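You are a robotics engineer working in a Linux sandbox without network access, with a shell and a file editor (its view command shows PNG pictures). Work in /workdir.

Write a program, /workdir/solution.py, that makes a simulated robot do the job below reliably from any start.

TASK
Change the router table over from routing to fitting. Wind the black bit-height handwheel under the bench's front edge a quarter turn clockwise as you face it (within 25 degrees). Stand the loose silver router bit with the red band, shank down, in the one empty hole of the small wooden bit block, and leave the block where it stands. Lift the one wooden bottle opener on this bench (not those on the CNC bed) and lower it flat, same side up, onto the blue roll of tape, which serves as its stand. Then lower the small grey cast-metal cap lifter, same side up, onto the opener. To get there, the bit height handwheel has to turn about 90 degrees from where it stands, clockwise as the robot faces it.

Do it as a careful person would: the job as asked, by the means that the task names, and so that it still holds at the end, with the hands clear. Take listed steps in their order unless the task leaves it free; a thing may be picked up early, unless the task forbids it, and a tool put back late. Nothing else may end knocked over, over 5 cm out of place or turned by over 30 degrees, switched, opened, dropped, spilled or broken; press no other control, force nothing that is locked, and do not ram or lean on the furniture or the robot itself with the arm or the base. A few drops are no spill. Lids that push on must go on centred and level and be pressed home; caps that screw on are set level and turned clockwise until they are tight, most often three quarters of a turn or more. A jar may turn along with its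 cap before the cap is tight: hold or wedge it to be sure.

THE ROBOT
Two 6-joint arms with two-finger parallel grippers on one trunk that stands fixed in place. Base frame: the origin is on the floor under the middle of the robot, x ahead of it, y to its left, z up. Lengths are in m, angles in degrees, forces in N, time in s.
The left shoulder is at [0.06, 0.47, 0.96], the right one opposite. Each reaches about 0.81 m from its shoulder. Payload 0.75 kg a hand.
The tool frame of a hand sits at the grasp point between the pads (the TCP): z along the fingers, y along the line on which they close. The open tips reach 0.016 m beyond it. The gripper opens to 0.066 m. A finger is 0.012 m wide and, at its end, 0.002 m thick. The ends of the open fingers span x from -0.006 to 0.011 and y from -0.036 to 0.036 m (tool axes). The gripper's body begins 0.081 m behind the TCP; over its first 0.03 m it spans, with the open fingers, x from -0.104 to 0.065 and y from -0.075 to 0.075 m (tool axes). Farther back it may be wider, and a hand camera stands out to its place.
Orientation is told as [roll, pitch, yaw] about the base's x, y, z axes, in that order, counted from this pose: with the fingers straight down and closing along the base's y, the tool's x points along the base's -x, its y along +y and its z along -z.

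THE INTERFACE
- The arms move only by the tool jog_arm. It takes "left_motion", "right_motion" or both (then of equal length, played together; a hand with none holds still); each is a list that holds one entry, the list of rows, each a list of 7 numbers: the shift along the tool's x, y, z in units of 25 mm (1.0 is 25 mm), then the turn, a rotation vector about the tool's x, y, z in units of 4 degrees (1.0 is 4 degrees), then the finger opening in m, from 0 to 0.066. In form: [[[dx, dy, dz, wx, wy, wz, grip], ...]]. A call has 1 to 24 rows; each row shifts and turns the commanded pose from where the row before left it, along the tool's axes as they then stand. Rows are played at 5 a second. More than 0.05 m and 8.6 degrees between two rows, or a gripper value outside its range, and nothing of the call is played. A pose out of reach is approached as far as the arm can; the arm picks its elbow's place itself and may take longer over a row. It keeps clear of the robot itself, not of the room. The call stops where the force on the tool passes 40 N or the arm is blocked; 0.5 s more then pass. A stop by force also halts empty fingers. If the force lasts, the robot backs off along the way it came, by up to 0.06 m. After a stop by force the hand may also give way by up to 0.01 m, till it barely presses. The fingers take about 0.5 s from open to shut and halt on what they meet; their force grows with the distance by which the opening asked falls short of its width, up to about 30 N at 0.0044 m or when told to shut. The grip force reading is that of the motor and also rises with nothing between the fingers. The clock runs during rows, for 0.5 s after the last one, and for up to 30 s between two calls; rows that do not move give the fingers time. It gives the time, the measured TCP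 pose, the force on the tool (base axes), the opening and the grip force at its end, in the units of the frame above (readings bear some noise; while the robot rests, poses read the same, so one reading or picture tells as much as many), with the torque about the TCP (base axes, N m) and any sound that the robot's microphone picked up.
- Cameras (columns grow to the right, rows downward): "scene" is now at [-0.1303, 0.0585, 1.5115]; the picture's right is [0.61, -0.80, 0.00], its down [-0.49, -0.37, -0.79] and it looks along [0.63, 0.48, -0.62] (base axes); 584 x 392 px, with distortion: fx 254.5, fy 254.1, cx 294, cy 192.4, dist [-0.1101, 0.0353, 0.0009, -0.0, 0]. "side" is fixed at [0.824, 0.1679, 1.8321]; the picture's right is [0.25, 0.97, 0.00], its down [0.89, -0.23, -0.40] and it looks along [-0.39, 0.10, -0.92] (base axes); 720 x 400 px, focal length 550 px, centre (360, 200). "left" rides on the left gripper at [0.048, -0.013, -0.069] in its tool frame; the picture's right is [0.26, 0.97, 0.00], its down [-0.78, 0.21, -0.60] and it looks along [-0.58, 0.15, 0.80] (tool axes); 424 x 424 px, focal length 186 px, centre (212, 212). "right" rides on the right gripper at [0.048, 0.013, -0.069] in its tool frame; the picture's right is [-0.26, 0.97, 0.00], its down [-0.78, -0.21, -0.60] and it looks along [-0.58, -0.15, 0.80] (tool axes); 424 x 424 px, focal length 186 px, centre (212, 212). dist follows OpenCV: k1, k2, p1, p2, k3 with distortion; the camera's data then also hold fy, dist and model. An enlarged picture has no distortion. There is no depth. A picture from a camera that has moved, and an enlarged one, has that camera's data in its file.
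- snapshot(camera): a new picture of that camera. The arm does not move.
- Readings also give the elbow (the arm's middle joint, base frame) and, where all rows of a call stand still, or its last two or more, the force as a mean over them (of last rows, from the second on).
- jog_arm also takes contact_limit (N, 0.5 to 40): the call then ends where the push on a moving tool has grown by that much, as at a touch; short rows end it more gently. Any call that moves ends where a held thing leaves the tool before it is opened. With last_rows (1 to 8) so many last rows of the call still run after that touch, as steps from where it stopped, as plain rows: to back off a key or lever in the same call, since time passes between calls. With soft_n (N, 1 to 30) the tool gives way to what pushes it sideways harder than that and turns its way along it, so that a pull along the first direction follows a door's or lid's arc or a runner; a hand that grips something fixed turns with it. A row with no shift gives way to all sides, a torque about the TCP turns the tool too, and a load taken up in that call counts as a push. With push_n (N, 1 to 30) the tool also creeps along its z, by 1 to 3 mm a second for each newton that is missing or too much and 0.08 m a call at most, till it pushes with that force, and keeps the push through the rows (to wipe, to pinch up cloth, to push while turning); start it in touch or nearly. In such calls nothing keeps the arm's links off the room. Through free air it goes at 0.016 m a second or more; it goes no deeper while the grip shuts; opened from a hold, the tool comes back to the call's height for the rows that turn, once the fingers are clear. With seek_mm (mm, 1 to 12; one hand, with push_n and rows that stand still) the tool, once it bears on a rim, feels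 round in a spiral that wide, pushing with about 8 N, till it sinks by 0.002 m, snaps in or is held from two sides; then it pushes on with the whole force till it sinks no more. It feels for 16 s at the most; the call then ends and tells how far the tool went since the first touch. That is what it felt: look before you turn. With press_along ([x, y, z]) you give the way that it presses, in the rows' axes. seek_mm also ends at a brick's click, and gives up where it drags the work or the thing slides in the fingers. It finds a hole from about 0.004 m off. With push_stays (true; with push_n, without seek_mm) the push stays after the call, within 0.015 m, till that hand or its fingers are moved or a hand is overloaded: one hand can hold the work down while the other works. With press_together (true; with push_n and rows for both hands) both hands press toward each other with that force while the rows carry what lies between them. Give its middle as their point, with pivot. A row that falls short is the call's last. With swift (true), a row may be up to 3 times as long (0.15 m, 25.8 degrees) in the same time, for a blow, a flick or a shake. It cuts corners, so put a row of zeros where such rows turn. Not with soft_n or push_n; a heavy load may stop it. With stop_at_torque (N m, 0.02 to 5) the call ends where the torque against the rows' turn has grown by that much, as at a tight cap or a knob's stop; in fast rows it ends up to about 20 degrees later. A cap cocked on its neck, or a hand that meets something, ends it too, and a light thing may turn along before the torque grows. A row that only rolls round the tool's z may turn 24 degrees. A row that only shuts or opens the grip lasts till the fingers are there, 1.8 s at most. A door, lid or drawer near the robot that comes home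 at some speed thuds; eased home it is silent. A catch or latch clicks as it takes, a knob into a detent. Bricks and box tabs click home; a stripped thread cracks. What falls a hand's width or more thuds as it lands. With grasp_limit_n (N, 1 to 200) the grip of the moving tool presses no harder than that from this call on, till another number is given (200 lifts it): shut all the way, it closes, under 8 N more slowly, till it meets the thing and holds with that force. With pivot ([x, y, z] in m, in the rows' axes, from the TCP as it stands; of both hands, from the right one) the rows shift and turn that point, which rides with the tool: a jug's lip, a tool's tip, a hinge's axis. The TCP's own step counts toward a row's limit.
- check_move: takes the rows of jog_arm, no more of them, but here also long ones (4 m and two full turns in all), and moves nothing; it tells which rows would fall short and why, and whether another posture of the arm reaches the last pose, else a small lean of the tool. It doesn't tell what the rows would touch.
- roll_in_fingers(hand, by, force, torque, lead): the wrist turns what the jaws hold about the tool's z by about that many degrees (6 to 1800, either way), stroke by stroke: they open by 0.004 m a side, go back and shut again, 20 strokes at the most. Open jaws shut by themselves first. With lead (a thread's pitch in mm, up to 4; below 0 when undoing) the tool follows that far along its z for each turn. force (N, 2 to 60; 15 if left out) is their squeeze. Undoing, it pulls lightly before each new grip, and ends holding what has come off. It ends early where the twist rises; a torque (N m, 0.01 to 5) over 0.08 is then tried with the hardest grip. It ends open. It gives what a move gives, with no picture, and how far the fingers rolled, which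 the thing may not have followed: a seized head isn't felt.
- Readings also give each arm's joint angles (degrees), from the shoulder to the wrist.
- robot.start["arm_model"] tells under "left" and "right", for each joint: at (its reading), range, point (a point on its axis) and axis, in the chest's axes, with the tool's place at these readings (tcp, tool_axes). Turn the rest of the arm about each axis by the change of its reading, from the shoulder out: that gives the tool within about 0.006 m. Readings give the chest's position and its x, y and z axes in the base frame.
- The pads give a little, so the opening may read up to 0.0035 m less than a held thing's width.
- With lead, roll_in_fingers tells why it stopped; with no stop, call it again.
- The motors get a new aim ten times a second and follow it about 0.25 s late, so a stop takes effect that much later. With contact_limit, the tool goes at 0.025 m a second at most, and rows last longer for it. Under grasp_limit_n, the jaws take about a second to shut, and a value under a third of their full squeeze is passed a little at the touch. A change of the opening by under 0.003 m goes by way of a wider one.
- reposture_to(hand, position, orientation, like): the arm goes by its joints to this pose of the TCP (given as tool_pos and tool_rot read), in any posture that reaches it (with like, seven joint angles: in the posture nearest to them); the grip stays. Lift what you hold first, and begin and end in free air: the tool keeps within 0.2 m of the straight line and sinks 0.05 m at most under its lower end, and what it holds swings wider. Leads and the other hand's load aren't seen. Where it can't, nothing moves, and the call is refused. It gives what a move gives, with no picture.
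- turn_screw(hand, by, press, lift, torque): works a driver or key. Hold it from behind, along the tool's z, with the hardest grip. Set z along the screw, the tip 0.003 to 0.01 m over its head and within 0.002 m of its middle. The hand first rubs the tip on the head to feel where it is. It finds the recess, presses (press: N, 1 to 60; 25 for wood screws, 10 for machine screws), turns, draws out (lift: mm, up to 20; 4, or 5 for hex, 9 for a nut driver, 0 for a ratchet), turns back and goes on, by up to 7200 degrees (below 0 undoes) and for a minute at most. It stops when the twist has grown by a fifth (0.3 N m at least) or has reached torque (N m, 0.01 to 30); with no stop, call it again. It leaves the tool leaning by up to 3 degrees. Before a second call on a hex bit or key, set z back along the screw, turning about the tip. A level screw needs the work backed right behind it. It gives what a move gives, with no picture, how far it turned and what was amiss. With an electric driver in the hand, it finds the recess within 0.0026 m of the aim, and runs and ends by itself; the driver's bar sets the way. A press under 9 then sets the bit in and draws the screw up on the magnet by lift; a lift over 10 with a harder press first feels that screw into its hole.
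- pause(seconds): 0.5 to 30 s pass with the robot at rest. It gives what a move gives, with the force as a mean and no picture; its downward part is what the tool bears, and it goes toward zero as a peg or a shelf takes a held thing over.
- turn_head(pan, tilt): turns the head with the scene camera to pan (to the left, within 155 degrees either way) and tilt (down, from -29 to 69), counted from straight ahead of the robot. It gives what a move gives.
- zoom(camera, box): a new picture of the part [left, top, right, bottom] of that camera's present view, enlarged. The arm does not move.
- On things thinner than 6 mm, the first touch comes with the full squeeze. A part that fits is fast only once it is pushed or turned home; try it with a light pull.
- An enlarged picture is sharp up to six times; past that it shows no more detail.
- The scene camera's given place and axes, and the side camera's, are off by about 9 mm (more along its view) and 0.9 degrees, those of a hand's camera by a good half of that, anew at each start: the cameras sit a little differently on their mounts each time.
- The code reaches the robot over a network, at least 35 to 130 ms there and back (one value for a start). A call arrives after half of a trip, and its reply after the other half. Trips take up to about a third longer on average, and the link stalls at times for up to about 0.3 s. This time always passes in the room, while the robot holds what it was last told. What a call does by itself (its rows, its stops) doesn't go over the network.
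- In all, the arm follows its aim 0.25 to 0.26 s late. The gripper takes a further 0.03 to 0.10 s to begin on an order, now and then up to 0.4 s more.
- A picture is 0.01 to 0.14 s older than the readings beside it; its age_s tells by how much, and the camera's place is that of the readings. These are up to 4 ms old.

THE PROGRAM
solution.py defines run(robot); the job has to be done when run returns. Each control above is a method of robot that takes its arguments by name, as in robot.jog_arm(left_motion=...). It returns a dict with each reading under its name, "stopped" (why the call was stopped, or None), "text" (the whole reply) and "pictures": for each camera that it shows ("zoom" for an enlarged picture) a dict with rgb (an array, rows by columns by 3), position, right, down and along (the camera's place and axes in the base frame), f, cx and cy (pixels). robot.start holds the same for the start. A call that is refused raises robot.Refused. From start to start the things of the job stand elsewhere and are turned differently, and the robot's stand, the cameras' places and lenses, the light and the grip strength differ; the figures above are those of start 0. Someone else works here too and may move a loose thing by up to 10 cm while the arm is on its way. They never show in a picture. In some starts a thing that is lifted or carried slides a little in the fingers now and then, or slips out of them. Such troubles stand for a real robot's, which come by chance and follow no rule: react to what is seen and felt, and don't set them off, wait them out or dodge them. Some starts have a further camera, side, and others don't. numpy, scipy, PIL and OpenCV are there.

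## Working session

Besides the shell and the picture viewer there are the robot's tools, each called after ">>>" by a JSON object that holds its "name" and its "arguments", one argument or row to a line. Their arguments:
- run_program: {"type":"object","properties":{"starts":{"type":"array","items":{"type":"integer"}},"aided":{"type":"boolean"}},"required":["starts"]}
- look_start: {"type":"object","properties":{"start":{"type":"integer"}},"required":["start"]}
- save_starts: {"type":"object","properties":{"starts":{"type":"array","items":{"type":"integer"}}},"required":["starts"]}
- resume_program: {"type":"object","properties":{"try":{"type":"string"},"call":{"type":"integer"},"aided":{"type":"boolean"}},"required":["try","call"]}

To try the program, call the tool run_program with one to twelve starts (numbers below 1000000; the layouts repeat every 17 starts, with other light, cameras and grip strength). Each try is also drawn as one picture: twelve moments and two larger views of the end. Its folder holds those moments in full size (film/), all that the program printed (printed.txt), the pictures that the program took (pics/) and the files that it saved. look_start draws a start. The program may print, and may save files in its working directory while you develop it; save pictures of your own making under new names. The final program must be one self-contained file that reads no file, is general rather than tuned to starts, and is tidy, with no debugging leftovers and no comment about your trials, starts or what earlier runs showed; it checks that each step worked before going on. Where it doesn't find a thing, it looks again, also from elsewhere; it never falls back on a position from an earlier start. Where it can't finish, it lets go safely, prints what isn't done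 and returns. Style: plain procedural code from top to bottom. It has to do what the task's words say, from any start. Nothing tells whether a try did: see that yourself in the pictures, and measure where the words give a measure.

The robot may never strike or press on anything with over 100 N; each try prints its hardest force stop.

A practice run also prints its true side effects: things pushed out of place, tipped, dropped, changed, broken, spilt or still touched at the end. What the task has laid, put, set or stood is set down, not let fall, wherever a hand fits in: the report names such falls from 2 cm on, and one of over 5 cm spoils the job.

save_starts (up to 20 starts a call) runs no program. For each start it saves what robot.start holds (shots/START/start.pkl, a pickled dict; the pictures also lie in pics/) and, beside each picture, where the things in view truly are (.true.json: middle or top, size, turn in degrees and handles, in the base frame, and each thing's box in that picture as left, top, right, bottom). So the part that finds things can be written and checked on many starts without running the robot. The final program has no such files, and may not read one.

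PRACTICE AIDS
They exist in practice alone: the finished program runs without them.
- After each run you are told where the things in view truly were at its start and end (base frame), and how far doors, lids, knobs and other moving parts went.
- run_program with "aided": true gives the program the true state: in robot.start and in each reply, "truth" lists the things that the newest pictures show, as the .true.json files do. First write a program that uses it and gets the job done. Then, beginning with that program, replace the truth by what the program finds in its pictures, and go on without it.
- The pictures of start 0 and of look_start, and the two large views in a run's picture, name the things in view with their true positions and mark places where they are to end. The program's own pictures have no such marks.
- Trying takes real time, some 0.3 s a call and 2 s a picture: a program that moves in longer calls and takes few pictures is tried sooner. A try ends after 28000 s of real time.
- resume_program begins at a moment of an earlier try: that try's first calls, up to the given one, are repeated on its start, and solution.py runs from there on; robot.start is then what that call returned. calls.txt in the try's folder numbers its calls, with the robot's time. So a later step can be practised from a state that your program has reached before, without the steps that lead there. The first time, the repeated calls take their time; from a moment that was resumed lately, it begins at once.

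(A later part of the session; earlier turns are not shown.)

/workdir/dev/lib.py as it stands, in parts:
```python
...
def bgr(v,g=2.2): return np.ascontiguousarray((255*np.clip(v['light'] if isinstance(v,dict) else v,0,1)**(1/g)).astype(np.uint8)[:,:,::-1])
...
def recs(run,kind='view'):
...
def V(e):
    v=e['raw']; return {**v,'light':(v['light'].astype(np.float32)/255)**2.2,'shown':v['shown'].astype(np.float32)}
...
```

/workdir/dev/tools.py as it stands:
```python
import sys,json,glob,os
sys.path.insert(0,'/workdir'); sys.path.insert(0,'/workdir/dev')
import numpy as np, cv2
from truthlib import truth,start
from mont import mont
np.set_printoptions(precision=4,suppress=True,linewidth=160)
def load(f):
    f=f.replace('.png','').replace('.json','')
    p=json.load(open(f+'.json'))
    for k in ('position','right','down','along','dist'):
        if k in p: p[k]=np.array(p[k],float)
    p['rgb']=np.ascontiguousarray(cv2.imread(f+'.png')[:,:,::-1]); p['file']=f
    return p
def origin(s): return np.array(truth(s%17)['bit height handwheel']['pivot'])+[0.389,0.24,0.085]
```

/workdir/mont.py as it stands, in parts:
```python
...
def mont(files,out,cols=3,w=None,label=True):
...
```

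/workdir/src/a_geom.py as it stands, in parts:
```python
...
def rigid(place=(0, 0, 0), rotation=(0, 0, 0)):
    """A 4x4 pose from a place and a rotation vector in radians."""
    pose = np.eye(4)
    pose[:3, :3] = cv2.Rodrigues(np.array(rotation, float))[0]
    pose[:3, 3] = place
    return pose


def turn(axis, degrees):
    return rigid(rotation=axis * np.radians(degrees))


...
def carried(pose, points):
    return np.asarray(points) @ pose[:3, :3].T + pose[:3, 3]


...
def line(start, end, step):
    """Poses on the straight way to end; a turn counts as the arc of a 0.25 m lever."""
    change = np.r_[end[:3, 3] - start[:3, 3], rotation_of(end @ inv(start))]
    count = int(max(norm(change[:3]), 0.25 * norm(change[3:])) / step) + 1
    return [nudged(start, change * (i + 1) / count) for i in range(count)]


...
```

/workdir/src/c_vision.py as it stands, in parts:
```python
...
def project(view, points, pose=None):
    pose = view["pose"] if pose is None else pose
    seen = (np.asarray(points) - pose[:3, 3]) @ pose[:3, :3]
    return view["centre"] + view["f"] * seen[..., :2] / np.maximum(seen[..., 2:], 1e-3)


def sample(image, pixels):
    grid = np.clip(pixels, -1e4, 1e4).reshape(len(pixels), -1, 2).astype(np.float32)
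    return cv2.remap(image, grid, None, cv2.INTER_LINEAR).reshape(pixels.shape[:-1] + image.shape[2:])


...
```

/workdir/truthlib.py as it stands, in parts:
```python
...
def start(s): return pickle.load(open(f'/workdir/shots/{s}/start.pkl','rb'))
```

>>> {"name": "run_program", "arguments": {
  "starts": [0,1,5,8,9,10,11,16],
  "aided": true
}}

```text
start 0: the program ran to its end; ended at 19 s after 19 calls; force stops 0; side effects: none; picture: runs/015_start0/film.png
truly, at the start (base frame, m): bit height handwheel middle [0.475, 0.04, 0.749], turned to -0.0 degrees (shut 0.0, open 360.0); straight bit middle [0.572, 0.342, 0.834], turned 90.0 degrees; fourth bit hole top [0.62, 0.224, 0.838], turned 0.0 degrees; rounded bottle opener middle [0.55, 0.61, 0.839], turned -90.0 degrees; masking tape middle [0.691, 0.545, 0.842], turned -90.0 degrees; cast cap lifter middle [0.583, 0.406, 0.841], turned 103.0 degrees; end mill middle [0.62, 0.296, 0.871], turned 0.0 degrees; v-groove bit middle [0.62, 0.272, 0.869], turned 0.0 degrees; ball-nose bit middle [0.62, 0.248, 0.871], turned 0.0 degrees; bit block middle [0.62, 0.26, 0.845], turned -90.0 degrees
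truly, at the end (base frame, m): bit height handwheel middle [0.475, 0.04, 0.749], turned to -0.0 degrees (shut 0.0, open 360.0); straight bit middle [0.572, 0.342, 0.834], turned 90.0 degrees; fourth bit hole top [0.62, 0.224, 0.838], turned 0.0 degrees; rounded bottle opener middle [0.55, 0.61, 0.839], turned -90.0 degrees; masking tape middle [0.691, 0.545, 0.842], turned -90.0 degrees; cast cap lifter middle [0.583, 0.406, 0.841], turned 103.0 degrees
truly, parts that move: bit height handwheel turns from 0 (shut) to 360 (open) degrees: -0 at the start, -0 to -0 on the way, -0 at the end
True
[-0.0042 -0.006   0.    ] -0.7135690633789499

start 1: the program ran to its end; ended at 19 s after 20 calls; force stops 0; side effects: none; picture: runs/015_start1/film.png
truly, at the start (base frame, m): bit height handwheel middle [0.475, -0.16, 0.749], turned to -0.0 degrees (shut 0.0, open 360.0); straight bit middle [0.572, 0.143, 0.834], turned 90.0 degrees; fourth bit hole top [0.62, 0.024, 0.838], turned 0.0 degrees; rounded bottle opener middle [0.55, 0.41, 0.839], turned -90.0 degrees; masking tape middle [0.691, 0.345, 0.842], turned -90.0 degrees; cast cap lifter middle [0.669, 0.175, 0.841], turned -30.0 degrees; ball-nose bit middle [0.62, 0.048, 0.871], turned 0.0 degrees; v-groove bit middle [0.62, 0.072, 0.869], turned 0.0 degrees; bit block middle [0.62, 0.06, 0.845], turned -90.0 degrees; end mill middle [0.62, 0.096, 0.871], turned 0.0 degrees
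truly, at the end (base frame, m): bit height handwheel middle [0.475, -0.16, 0.749], turned to -0.0 degrees (shut 0.0, open 360.0); straight bit middle [0.572, 0.143, 0.834], turned 90.0 degrees; fourth bit hole top [0.62, 0.024, 0.838], turned 0.0 degrees; rounded bottle opener middle [0.55, 0.41, 0.839], turned -90.0 degrees; masking tape middle [0.691, 0.345, 0.842], turned -90.0 degrees; cast cap lifter middle [0.669, 0.175, 0.841], turned -30.0 degrees
truly, parts that move: bit height handwheel turns from 0 (shut) to 360 (open) degrees: -0 at the start, -0 to -0 on the way, -0 at the end
True
[0.0009 0.0094 0.    ] -0.4053817467945799

start 5: the program ran to its end; ended at 19 s after 20 calls; force stops 0; side effects: none; picture: runs/015_start5/film.png
truly, at the start (base frame, m): bit height handwheel middle [0.325, -0.31, 0.749], turned to -0.0 degrees (shut 0.0, open 360.0); straight bit middle [0.422, -0.007, 0.834], turned 90.0 degrees; fourth bit hole top [0.47, -0.126, 0.838], turned 0.0 degrees; rounded bottle opener middle [0.381, 0.306, 0.839], turned -90.0 degrees; masking tape middle [0.558, 0.22, 0.842], turned 171.0 degrees; cast cap lifter middle [0.376, 0.059, 0.841], turned 176.0 degrees; end mill middle [0.47, -0.054, 0.871], turned 0.0 degrees; v-groove bit middle [0.47, -0.078, 0.869], turned 0.0 degrees; ball-nose bit middle [0.47, -0.102, 0.871], turned 0.0 degrees; bit block middle [0.47, -0.09, 0.845], turned -90.0 degrees
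truly, at the end (base frame, m): bit height handwheel middle [0.325, -0.31, 0.749], turned to -0.0 degrees (shut 0.0, open 360.0); straight bit middle [0.422, -0.007, 0.834], turned 90.0 degrees; fourth bit hole top [0.47, -0.126, 0.838], turned 0.0 degrees; rounded bottle opener middle [0.381, 0.306, 0.839], turned -90.0 degrees; masking tape middle [0.558, 0.22, 0.842], turned 171.0 degrees; cast cap lifter middle [0.376, 0.059, 0.841], turned 176.0 degrees
truly, parts that move: bit height handwheel turns from 0 (shut) to 360 (open) degrees: -0 at the start, -0 to -0 on the way, -0 at the end
True
[ 0.0066 -0.0019  0.    ] -0.5579258913651809

start 8: the program ran to its end; ended at 18 s after 19 calls; force stops 0; side effects: none; picture: runs/015_start8/film.png
truly, at the start (base frame, m): bit height handwheel middle [0.425, -0.21, 0.749], turned to -0.0 degrees (shut 0.0, open 360.0); straight bit middle [0.522, 0.092, 0.834], turned 90.0 degrees; fourth bit hole top [0.57, -0.026, 0.838], turned 0.0 degrees; rounded bottle opener middle [0.526, 0.472, 0.839], turned -178.0 degrees; masking tape middle [0.641, 0.295, 0.842], turned -90.0 degrees; cast cap lifter middle [0.539, 0.16, 0.841], turned -98.0 degrees; v-groove bit middle [0.57, 0.022, 0.869], turned 0.0 degrees; ball-nose bit middle [0.57, -0.002, 0.871], turned 0.0 degrees; end mill middle [0.57, 0.046, 0.871], turned 0.0 degrees; bit block middle [0.57, 0.01, 0.845], turned -90.0 degrees
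truly, at the end (base frame, m): bit height handwheel middle [0.425, -0.21, 0.749], turned to -0.0 degrees (shut 0.0, open 360.0); straight bit middle [0.522, 0.092, 0.834], turned 90.0 degrees; fourth bit hole top [0.57, -0.026, 0.838], turned 0.0 degrees; rounded bottle opener middle [0.526, 0.472, 0.839], turned -178.0 degrees; masking tape middle [0.641, 0.295, 0.842], turned -90.0 degrees; cast cap lifter middle [0.539, 0.16, 0.841], turned -98.0 degrees
truly, parts that move: bit height handwheel turns from 0 (shut) to 360 (open) degrees: -0 at the start, -0 to -0 on the way, -0 at the end
True
[ 0.0054 -0.0112  0.    ] 0.7895312249435102

start 9: the program crashed; ended at 13 s after 14 calls; force stops 0; side effects: none; picture: runs/015_start9/film.png
truly, at the start (base frame, m): bit height handwheel middle [0.525, -0.81, 0.749], turned to -0.0 degrees (shut 0.0, open 360.0); straight bit middle [0.622, -0.508, 0.834], turned 90.0 degrees; fourth bit hole top [0.67, -0.626, 0.838], turned 0.0 degrees; rounded bottle opener middle [0.671, -0.15, 0.839], turned 2.0 degrees; masking tape middle [0.62, -0.303, 0.842], turned 6.0 degrees; cast cap lifter middle [0.734, -0.433, 0.841], turned 103.0 degrees; end mill middle [0.67, -0.554, 0.871], turned 0.0 degrees; v-groove bit middle [0.67, -0.578, 0.869], turned 0.0 degrees
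truly, at the end (base frame, m): bit height handwheel middle [0.525, -0.81, 0.749], turned to -0.0 degrees (shut 0.0, open 360.0); straight bit middle [0.622, -0.508, 0.834], turned 90.0 degrees; fourth bit hole top [0.67, -0.626, 0.838], turned 0.0 degrees; rounded bottle opener middle [0.671, -0.15, 0.839], turned 2.0 degrees; masking tape middle [0.62, -0.303, 0.842], turned 6.0 degrees; cast cap lifter middle [0.734, -0.433, 0.841], turned 103.0 degrees
truly, parts that move: bit height handwheel turns from 0 (shut) to 360 (open) degrees: -0 at the start, -0 to -0 on the way, -0 at the end
True
[-0.0137  0.0135  0.    ] 0.5172002762779735
Traceback (most recent call last):
  File "solution.py", line 590, in run
    for k,(n,span) in N.items(): keep('s_'+k,zoom(robot,'scene',job['scene'],np.array(TRUTH[n]['centre'])-O,span),O=O)
                                                                                      ~~~~~^^^
KeyError: 'bit block'

start 10: the program ran to its end; ended at 20 s after 20 calls; force stops 0; side effects: none; picture: runs/015_start10/film.png
truly, at the start (base frame, m): bit height handwheel middle [0.425, -0.31, 0.749], turned to -0.0 degrees (shut 0.0, open 360.0); straight bit middle [0.522, -0.007, 0.834], turned 90.0 degrees; fourth bit hole top [0.57, -0.126, 0.838], turned 0.0 degrees; rounded bottle opener middle [0.47, 0.268, 0.839], turned 93.0 degrees; masking tape middle [0.649, 0.288, 0.842], turned 53.0 degrees; cast cap lifter middle [0.614, 0.09, 0.841], turned -174.0 degrees; v-groove bit middle [0.57, -0.078, 0.869], turned 0.0 degrees; ball-nose bit middle [0.57, -0.102, 0.871], turned 0.0 degrees; end mill middle [0.57, -0.054, 0.871], turned 0.0 degrees; bit block middle [0.57, -0.09, 0.845], turned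 -90.0 degrees
truly, at the end (base frame, m): bit height handwheel middle [0.425, -0.31, 0.749], turned to -0.0 degrees (shut 0.0, open 360.0); straight bit middle [0.522, -0.007, 0.834], turned 90.0 degrees; fourth bit hole top [0.57, -0.126, 0.838], turned 0.0 degrees; rounded bottle opener middle [0.47, 0.268, 0.839], turned 93.0 degrees; masking tape middle [0.649, 0.288, 0.842], turned 53.0 degrees; cast cap lifter middle [0.614, 0.09, 0.841], turned -174.0 degrees
truly, parts that move: bit height handwheel turns from 0 (shut) to 360 (open) degrees: -0 at the start, -0 to -0 on the way, -0 at the end
True
[ 0.0029 -0.0039  0.    ] -0.8122630630548267

start 11: the program crashed; ended at 9 s after 14 calls; force stops 1, the hardest at 40 N; side effects: none; picture: runs/015_start11/film.png
truly, at the start (base frame, m): bit height handwheel middle [0.525, -0.01, 0.749], turned to -0.0 degrees (shut 0.0, open 360.0); straight bit middle [0.622, 0.292, 0.834], turned 90.0 degrees; fourth bit hole top [0.67, 0.174, 0.838], turned 0.0 degrees; rounded bottle opener middle [0.564, 0.569, 0.839], turned 89.0 degrees; masking tape middle [0.737, 0.564, 0.842], turned 10.0 degrees; cast cap lifter middle [0.645, 0.365, 0.841], turned -160.0 degrees; ball-nose bit middle [0.67, 0.198, 0.871], turned 0.0 degrees
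truly, at the end (base frame, m): bit height handwheel middle [0.525, -0.01, 0.749], turned to -0.0 degrees (shut 0.0, open 360.0); straight bit middle [0.622, 0.292, 0.834], turned 90.0 degrees; fourth bit hole top [0.67, 0.174, 0.838], turned 0.0 degrees; rounded bottle opener middle [0.564, 0.569, 0.839], turned 89.0 degrees; masking tape middle [0.737, 0.564, 0.842], turned 10.0 degrees; cast cap lifter middle [0.645, 0.365, 0.841], turned -160.0 degrees
truly, parts that move: bit height handwheel turns from 0 (shut) to 360 (open) degrees: -0 at the start, -0 to -0 on the way, -0 at the end
True
[-0.0164 -0.0082  0.    ] -0.825883105568618
Traceback (most recent call last):
  File "solution.py", line 590, in run
    for k,(n,span) in N.items(): keep('s_'+k,zoom(robot,'scene',job['scene'],np.array(TRUTH[n]['centre'])-O,span),O=O)
                                                                                      ~~~~~^^^
KeyError: 'bit block'

start 16: the program ran to its end; ended at 19 s after 20 calls; force stops 0; side effects: none; picture: runs/015_start16/film.png
truly, at the start (base frame, m): bit height handwheel middle [0.275, -0.26, 0.749], turned to -0.0 degrees (shut 0.0, open 360.0); straight bit middle [0.372, 0.043, 0.834], turned 90.0 degrees; fourth bit hole top [0.42, -0.076, 0.838], turned 0.0 degrees; rounded bottle opener middle [0.35, 0.31, 0.839], turned -90.0 degrees; masking tape middle [0.491, 0.245, 0.842], turned -90.0 degrees; cast cap lifter middle [0.375, 0.114, 0.841], turned 179.0 degrees; v-groove bit middle [0.42, -0.028, 0.869], turned 0.0 degrees; ball-nose bit middle [0.42, -0.052, 0.871], turned 0.0 degrees; end mill middle [0.42, -0.004, 0.871], turned 0.0 degrees; bit block middle [0.42, -0.04, 0.845], turned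 -90.0 degrees; round-over bit middle [0.675, -0.02, 0.826], turned to 0.0 degrees (shut 0.0, open 360.0); infeed featherboard knob middle [0.766, -0.17, 0.918], turned to 0.0 degrees (shut 0.0, open 180.0)
truly, at the end (base frame, m): bit height handwheel middle [0.275, -0.26, 0.749], turned to -0.0 degrees (shut 0.0, open 360.0); straight bit middle [0.372, 0.043, 0.834], turned 90.0 degrees; fourth bit hole top [0.42, -0.076, 0.838], turned 0.0 degrees; rounded bottle opener middle [0.35, 0.31, 0.839], turned -90.0 degrees; masking tape middle [0.491, 0.245, 0.842], turned -90.0 degrees; cast cap lifter middle [0.375, 0.114, 0.841], turned 179.0 degrees
truly, parts that move: bit height handwheel turns from 0 (shut) to 360 (open) degrees: -0 at the start, -0 to -0 on the way, -0 at the end; round-over bit turns from 0 (shut) to 360 (open) degrees: 0 at the start, 0 to 0 on the way, 0 at the end; infeed featherboard knob turns from 0 (shut) to 180 (open) degrees: 0 at the start, 0 to 0 on the way, 0 at the end; sander switch slides from 0 (shut) to 14 (open) mm: 0 at the start, 0 to 0 on the way, 0 at the end; sander pad turns from 0 (shut) to 360 (open) degrees: -0 at the start, -0 to -0 on the way, -0 at the end
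True
[-0.0014  0.0045  0.    ] -0.09831331273478312
```

```bash
cd /workdir; grep -h head runs/015*/log.txt; cat > dev/t4.py <<'E'
from lib import *
R=recs('015*')
mont([bgr(V(e)) for e in R if e['tag']=='scene']+[bgr(V(e),3) for e in R if e['tag']=='s_wheel'],'v/a.png',4,480)
E
python3 dev/t4.py
```

```text
  11   17.3 head 0.9376 [ 0.0093  0.0215 -0.0056 -0.0152  0.0033 -0.0124]
  12   17.8 head 0.9461 [-0.0092 -0.046  -0.0085  0.0193 -0.0068  0.0279]
  12   18.6 head 0.9544 [ 0.0099  0.0138 -0.0004 -0.0005  0.0061 -0.0142]
head pan, tilt: [21.2, 42.8]
  10    8.9 head 0.7726 [-0.0386 -0.0381  0.0094  0.0181 -0.0122  0.0206]
  12   18.4 head 0.9545 [ 0.0036 -0.0053 -0.0121  0.0113 -0.0091 -0.0017]
  12   18.0 head 0.9424 [ 0.0017  0.0233 -0.0129 -0.0232 -0.0075 -0.0098]
  11   16.9 head 0.9454 [ 0.011   0.0243  0.0002 -0.0114  0.0049 -0.0211]
  10   12.1 head 0.9276 [-0.0422  0.0164  0.0015 -0.0022 -0.0184  0.009 ]
```

View /workdir/v/a.png

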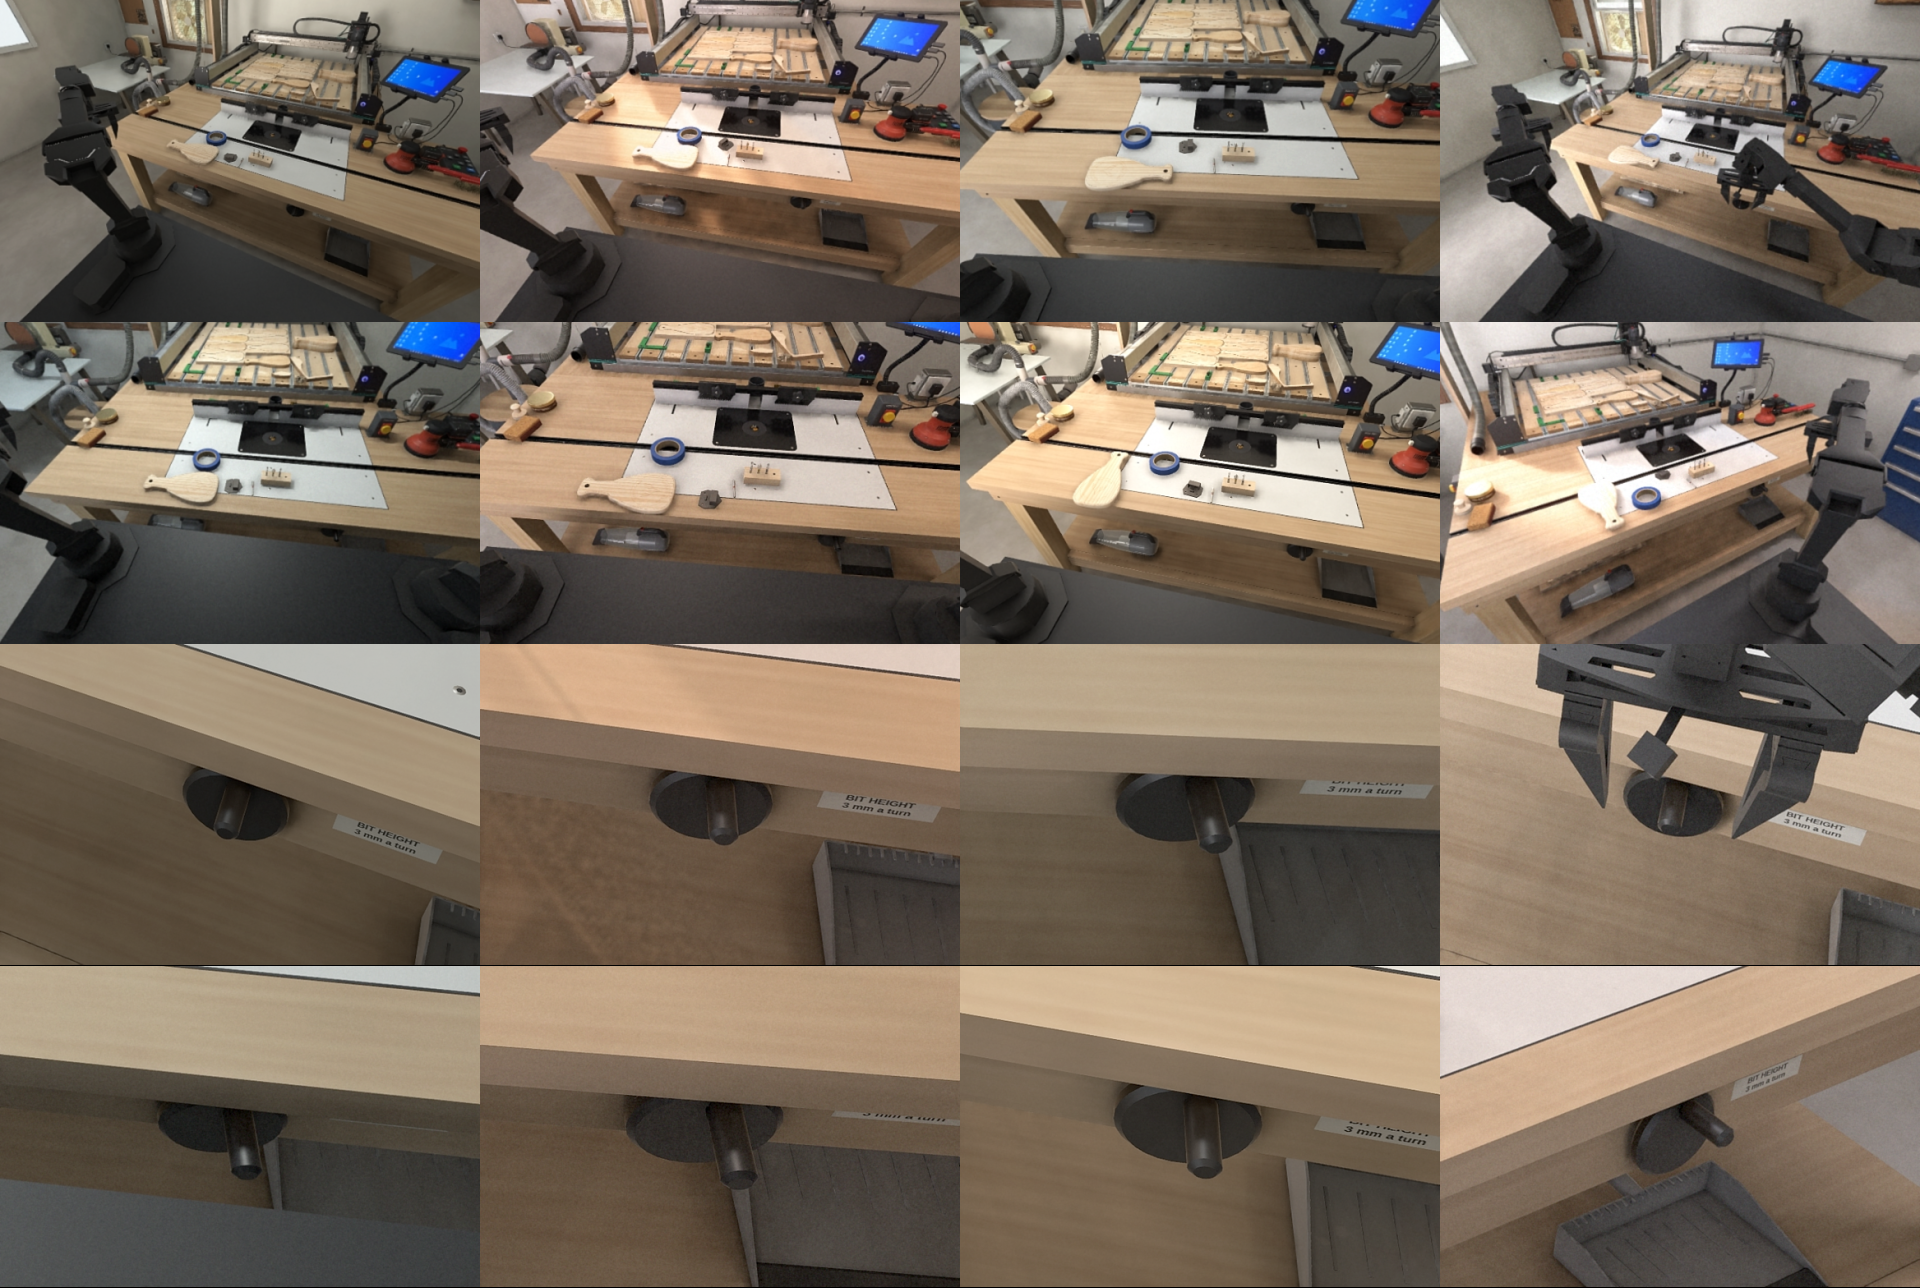

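```bash
cd /workdir; cat runs/015_start11/log.txt; cat runs/015_start11/calls.txt; python3 - <<'E'
import sys; sys.path.insert(0,'dev')
from lib import *
for s in range(17): print(s,start(s)['left_joint angles'],start(s)['right_joint angles'])
E
```

```text
   3    5.6 STOP time_s: 5.6
left_tool_pos: [0.2036, 0.6747, 1.1158]
left_tool_rot: [0.0, -0.2, 54.9]
left_ft_force: [-1.4, 0.8, 0.3]
left_moment: [0.0, -0.13, -0.05]
left_grip_width: 0.066
left_grasp_force: 0.1
left_joint angles: [-54.9, -19.8, 0.0, 99.6, 0.0, 100.1, -0.1]
left_elbow: [0.0341, 0.433, 1.2619]
right_tool_pos: [0.2894, 0.0058, 1.0324]
right_tool_rot: [0.3, -0.1, 0.0]
right_ft_force: [-12.7, -27.2, -13.0]
right_moment: [0.27, -0.13, 0.01]
right_grip_width: 0.066
right_grasp_force: 0.0
right_joint angles: [64.2, 40.1, 0.0, 34.3, 0.1, 105.4, 64.2]
right_elbow: [0.164, -0.2549, 1.1511]
right joints allow a turn about the tool's z of: [110.0, -240.0]
chest position: [0.0001, 0.0, 0.9603]
chest axes: [[1.0, 0.0, 0.0], [0.0, 1.0, 0.0], [0.0, 0.0, 1.0]]
head pan, tilt: [21.2, 42.8]
stops so far: 1, the hardest at 40 N
stopped in row 3 (right hand): the force on the tool passed its limit at 40 N (the readings are from after the stop); the commanded pose is now the measured one
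  10    8.9 head 0.7726 [-0.0386 -0.0381  0.0094  0.0181 -0.0122  0.0206]
1 3.8 s jog_arm
2 4.5 s reposture_to
3 5.6 s jog_arm
4 6.4 s reposture_to
5 7.7 s turn_head
6 7.7 s snapshot
7 8.9 s turn_head
8 8.9 s snapshot
9 9.1 s zoom
10 9.2 s zoom
11 9.3 s zoom
12 9.3 s zoom
13 9.4 s zoom
14 9.4 s zoom
0 [16.9, -15.6, 0.0, 95.1, 0.1, 101.0, 16.8] [64.5, 43.3, 0.0, 29.8, 0.0, 107.2, 64.4]
1 [49.2, 2.0, 0.0, 71.8, 0.0, 106.8, 49.1] [54.3, 28.5, 0.0, 56.3, 0.0, 96.1, 54.2]
2 [60.0, 12.3, 0.0, 71.1, 0.1, 97.2, 59.9] [50.6, 9.6, 0.0, 84.5, -0.1, 86.4, 50.6]
3 [50.8, 10.9, 0.0, 82.8, -0.1, 87.0, 50.8] [51.5, 15.0, 0.0, 77.1, 0.1, 88.6, 51.4]
4 [50.0, 6.4, 0.0, 75.9, 0.0, 98.3, 49.9] [53.1, 22.8, 0.0, 65.5, 0.1, 92.5, 53.0]
5 [51.0, 12.2, 0.0, 81.0, 0.0, 87.5, 50.9] [59.9, 10.5, 0.0, 72.9, 0.0, 97.1, 59.8]
6 [38.2, -2.2, 0.0, 82.9, 0.0, 100.0, 38.0] [62.0, 27.1, 0.0, 52.2, -0.1, 101.5, 61.9]
7 [36.9, -8.4, 0.0, 91.5, 0.0, 97.3, 36.8] [55.8, 37.1, 0.0, 41.5, 0.0, 102.2, 55.7]
8 [16.4, 1.0, 0.0, 85.1, 0.0, 94.3, 16.3] [56.7, 43.6, 0.0, 29.9, 0.0, 107.4, 56.5]
9 [-0.1, -4.0, 0.0, 92.3, 0.0, 92.3, -0.2] [7.5, -21.5, 0.0, 108.6, -0.1, 93.3, 7.4]
10 [51.7, 15.3, 0.0, 76.6, 0.0, 88.8, 51.5] [51.9, 16.6, 0.0, 74.6, 0.1, 89.3, 51.6]
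11 [4.2, -15.0, 0.0, 94.3, -0.1, 101.2, 4.0] [64.4, 42.2, 0.0, 32.6, 0.1, 106.2, 64.3]
12 [50.5, 9.1, 0.0, 80.3, 0.1, 91.2, 50.5] [60.0, 12.9, 0.0, 69.8, 0.0, 98.0, 59.9]
13 [63.6, 36.4, 0.0, 42.9, 0.1, 101.6, 63.4] [26.6, -12.6, 0.0, 92.8, -0.1, 100.4, 26.4]
14 [50.2, 7.8, 0.0, 75.1, 0.0, 97.7, 50.1] [61.4, 23.7, 0.0, 56.6, 0.0, 100.5, 61.4]
15 [39.3, 2.8, 0.0, 84.6, 0.1, 93.2, 39.2] [60.8, 20.2, 0.0, 57.8, 0.0, 102.7, 60.7]
16 [50.0, 7.4, 0.0, 71.7, 0.0, 101.6, 50.0] [54.9, 31.5, 0.0, 51.3, 0.1, 98.0, 54.6]
```

```bash
cd /workdir; cat >> dev/lib.py <<'E'
NAMES={'wheel':'bit height handwheel','bit':'straight bit','block':'bit block','lifter':'cast cap lifter','opener':'rounded bottle opener','tape':'masking tape'}
def true_of(e,k):
    t=e['truth'][NAMES[k]]; O=origin(int(e['run'].split('start')[1])); return rigid((np.array(t['centre'])-O)*[1,1,0])@turn(Z,t.get('yaw',0))
def ortho(v,T,h,hx,hy,cell,grid=0.01,g=2.2):
    xs,ys=np.meshgrid(np.arange(-hx,hx,cell),np.arange(hy,-hy,-cell)); px=project(v,carried(T,np.dstack([xs,ys,0*xs+h]))); im=bgr(sample(v['light'],px),g); o=im.copy()
    for x in np.arange(-30,31)*grid:
        c=(0,0,255) if abs(x)<1e-9 else (0,200,0)
        cv2.line(o,(int(round((x+hx)/cell)),0),(int(round((x+hx)/cell)),9999),c); cv2.line(o,(0,int(round((hy-x)/cell))),(9999,int(round((hy-x)/cell))),c)
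    return cv2.addWeighted(im,.7,o,.3,0)
E
cat > dev/t4.py <<'E'
from lib import *
R=recs('01[45]*')
L=[e for e in R if e['tag']=='s_lifter']; print([e['run'] for e in L])
ims=[ortho(V(e),true_of(e,'lifter'),h,.045,.045,.0002,g=3) for h in (0.003,0.023) for e in (L[1],L[2],L[6],L[7])]
mont(ims,'v/a.png',4)
L=[e for e in R if e['tag']=='s_opener']
mont([ortho(V(e),true_of(e,'opener'),0.017,.16,.09,.00035,.02) for e in (L[0],L[4],L[5],L[7])],'v/b.png',2)
E
python3 dev/t4.py
```

```text
['014_start13', '014_start6', '015_start0', '015_start1', '015_start10', '015_start16', '015_start5', '015_start8']
```

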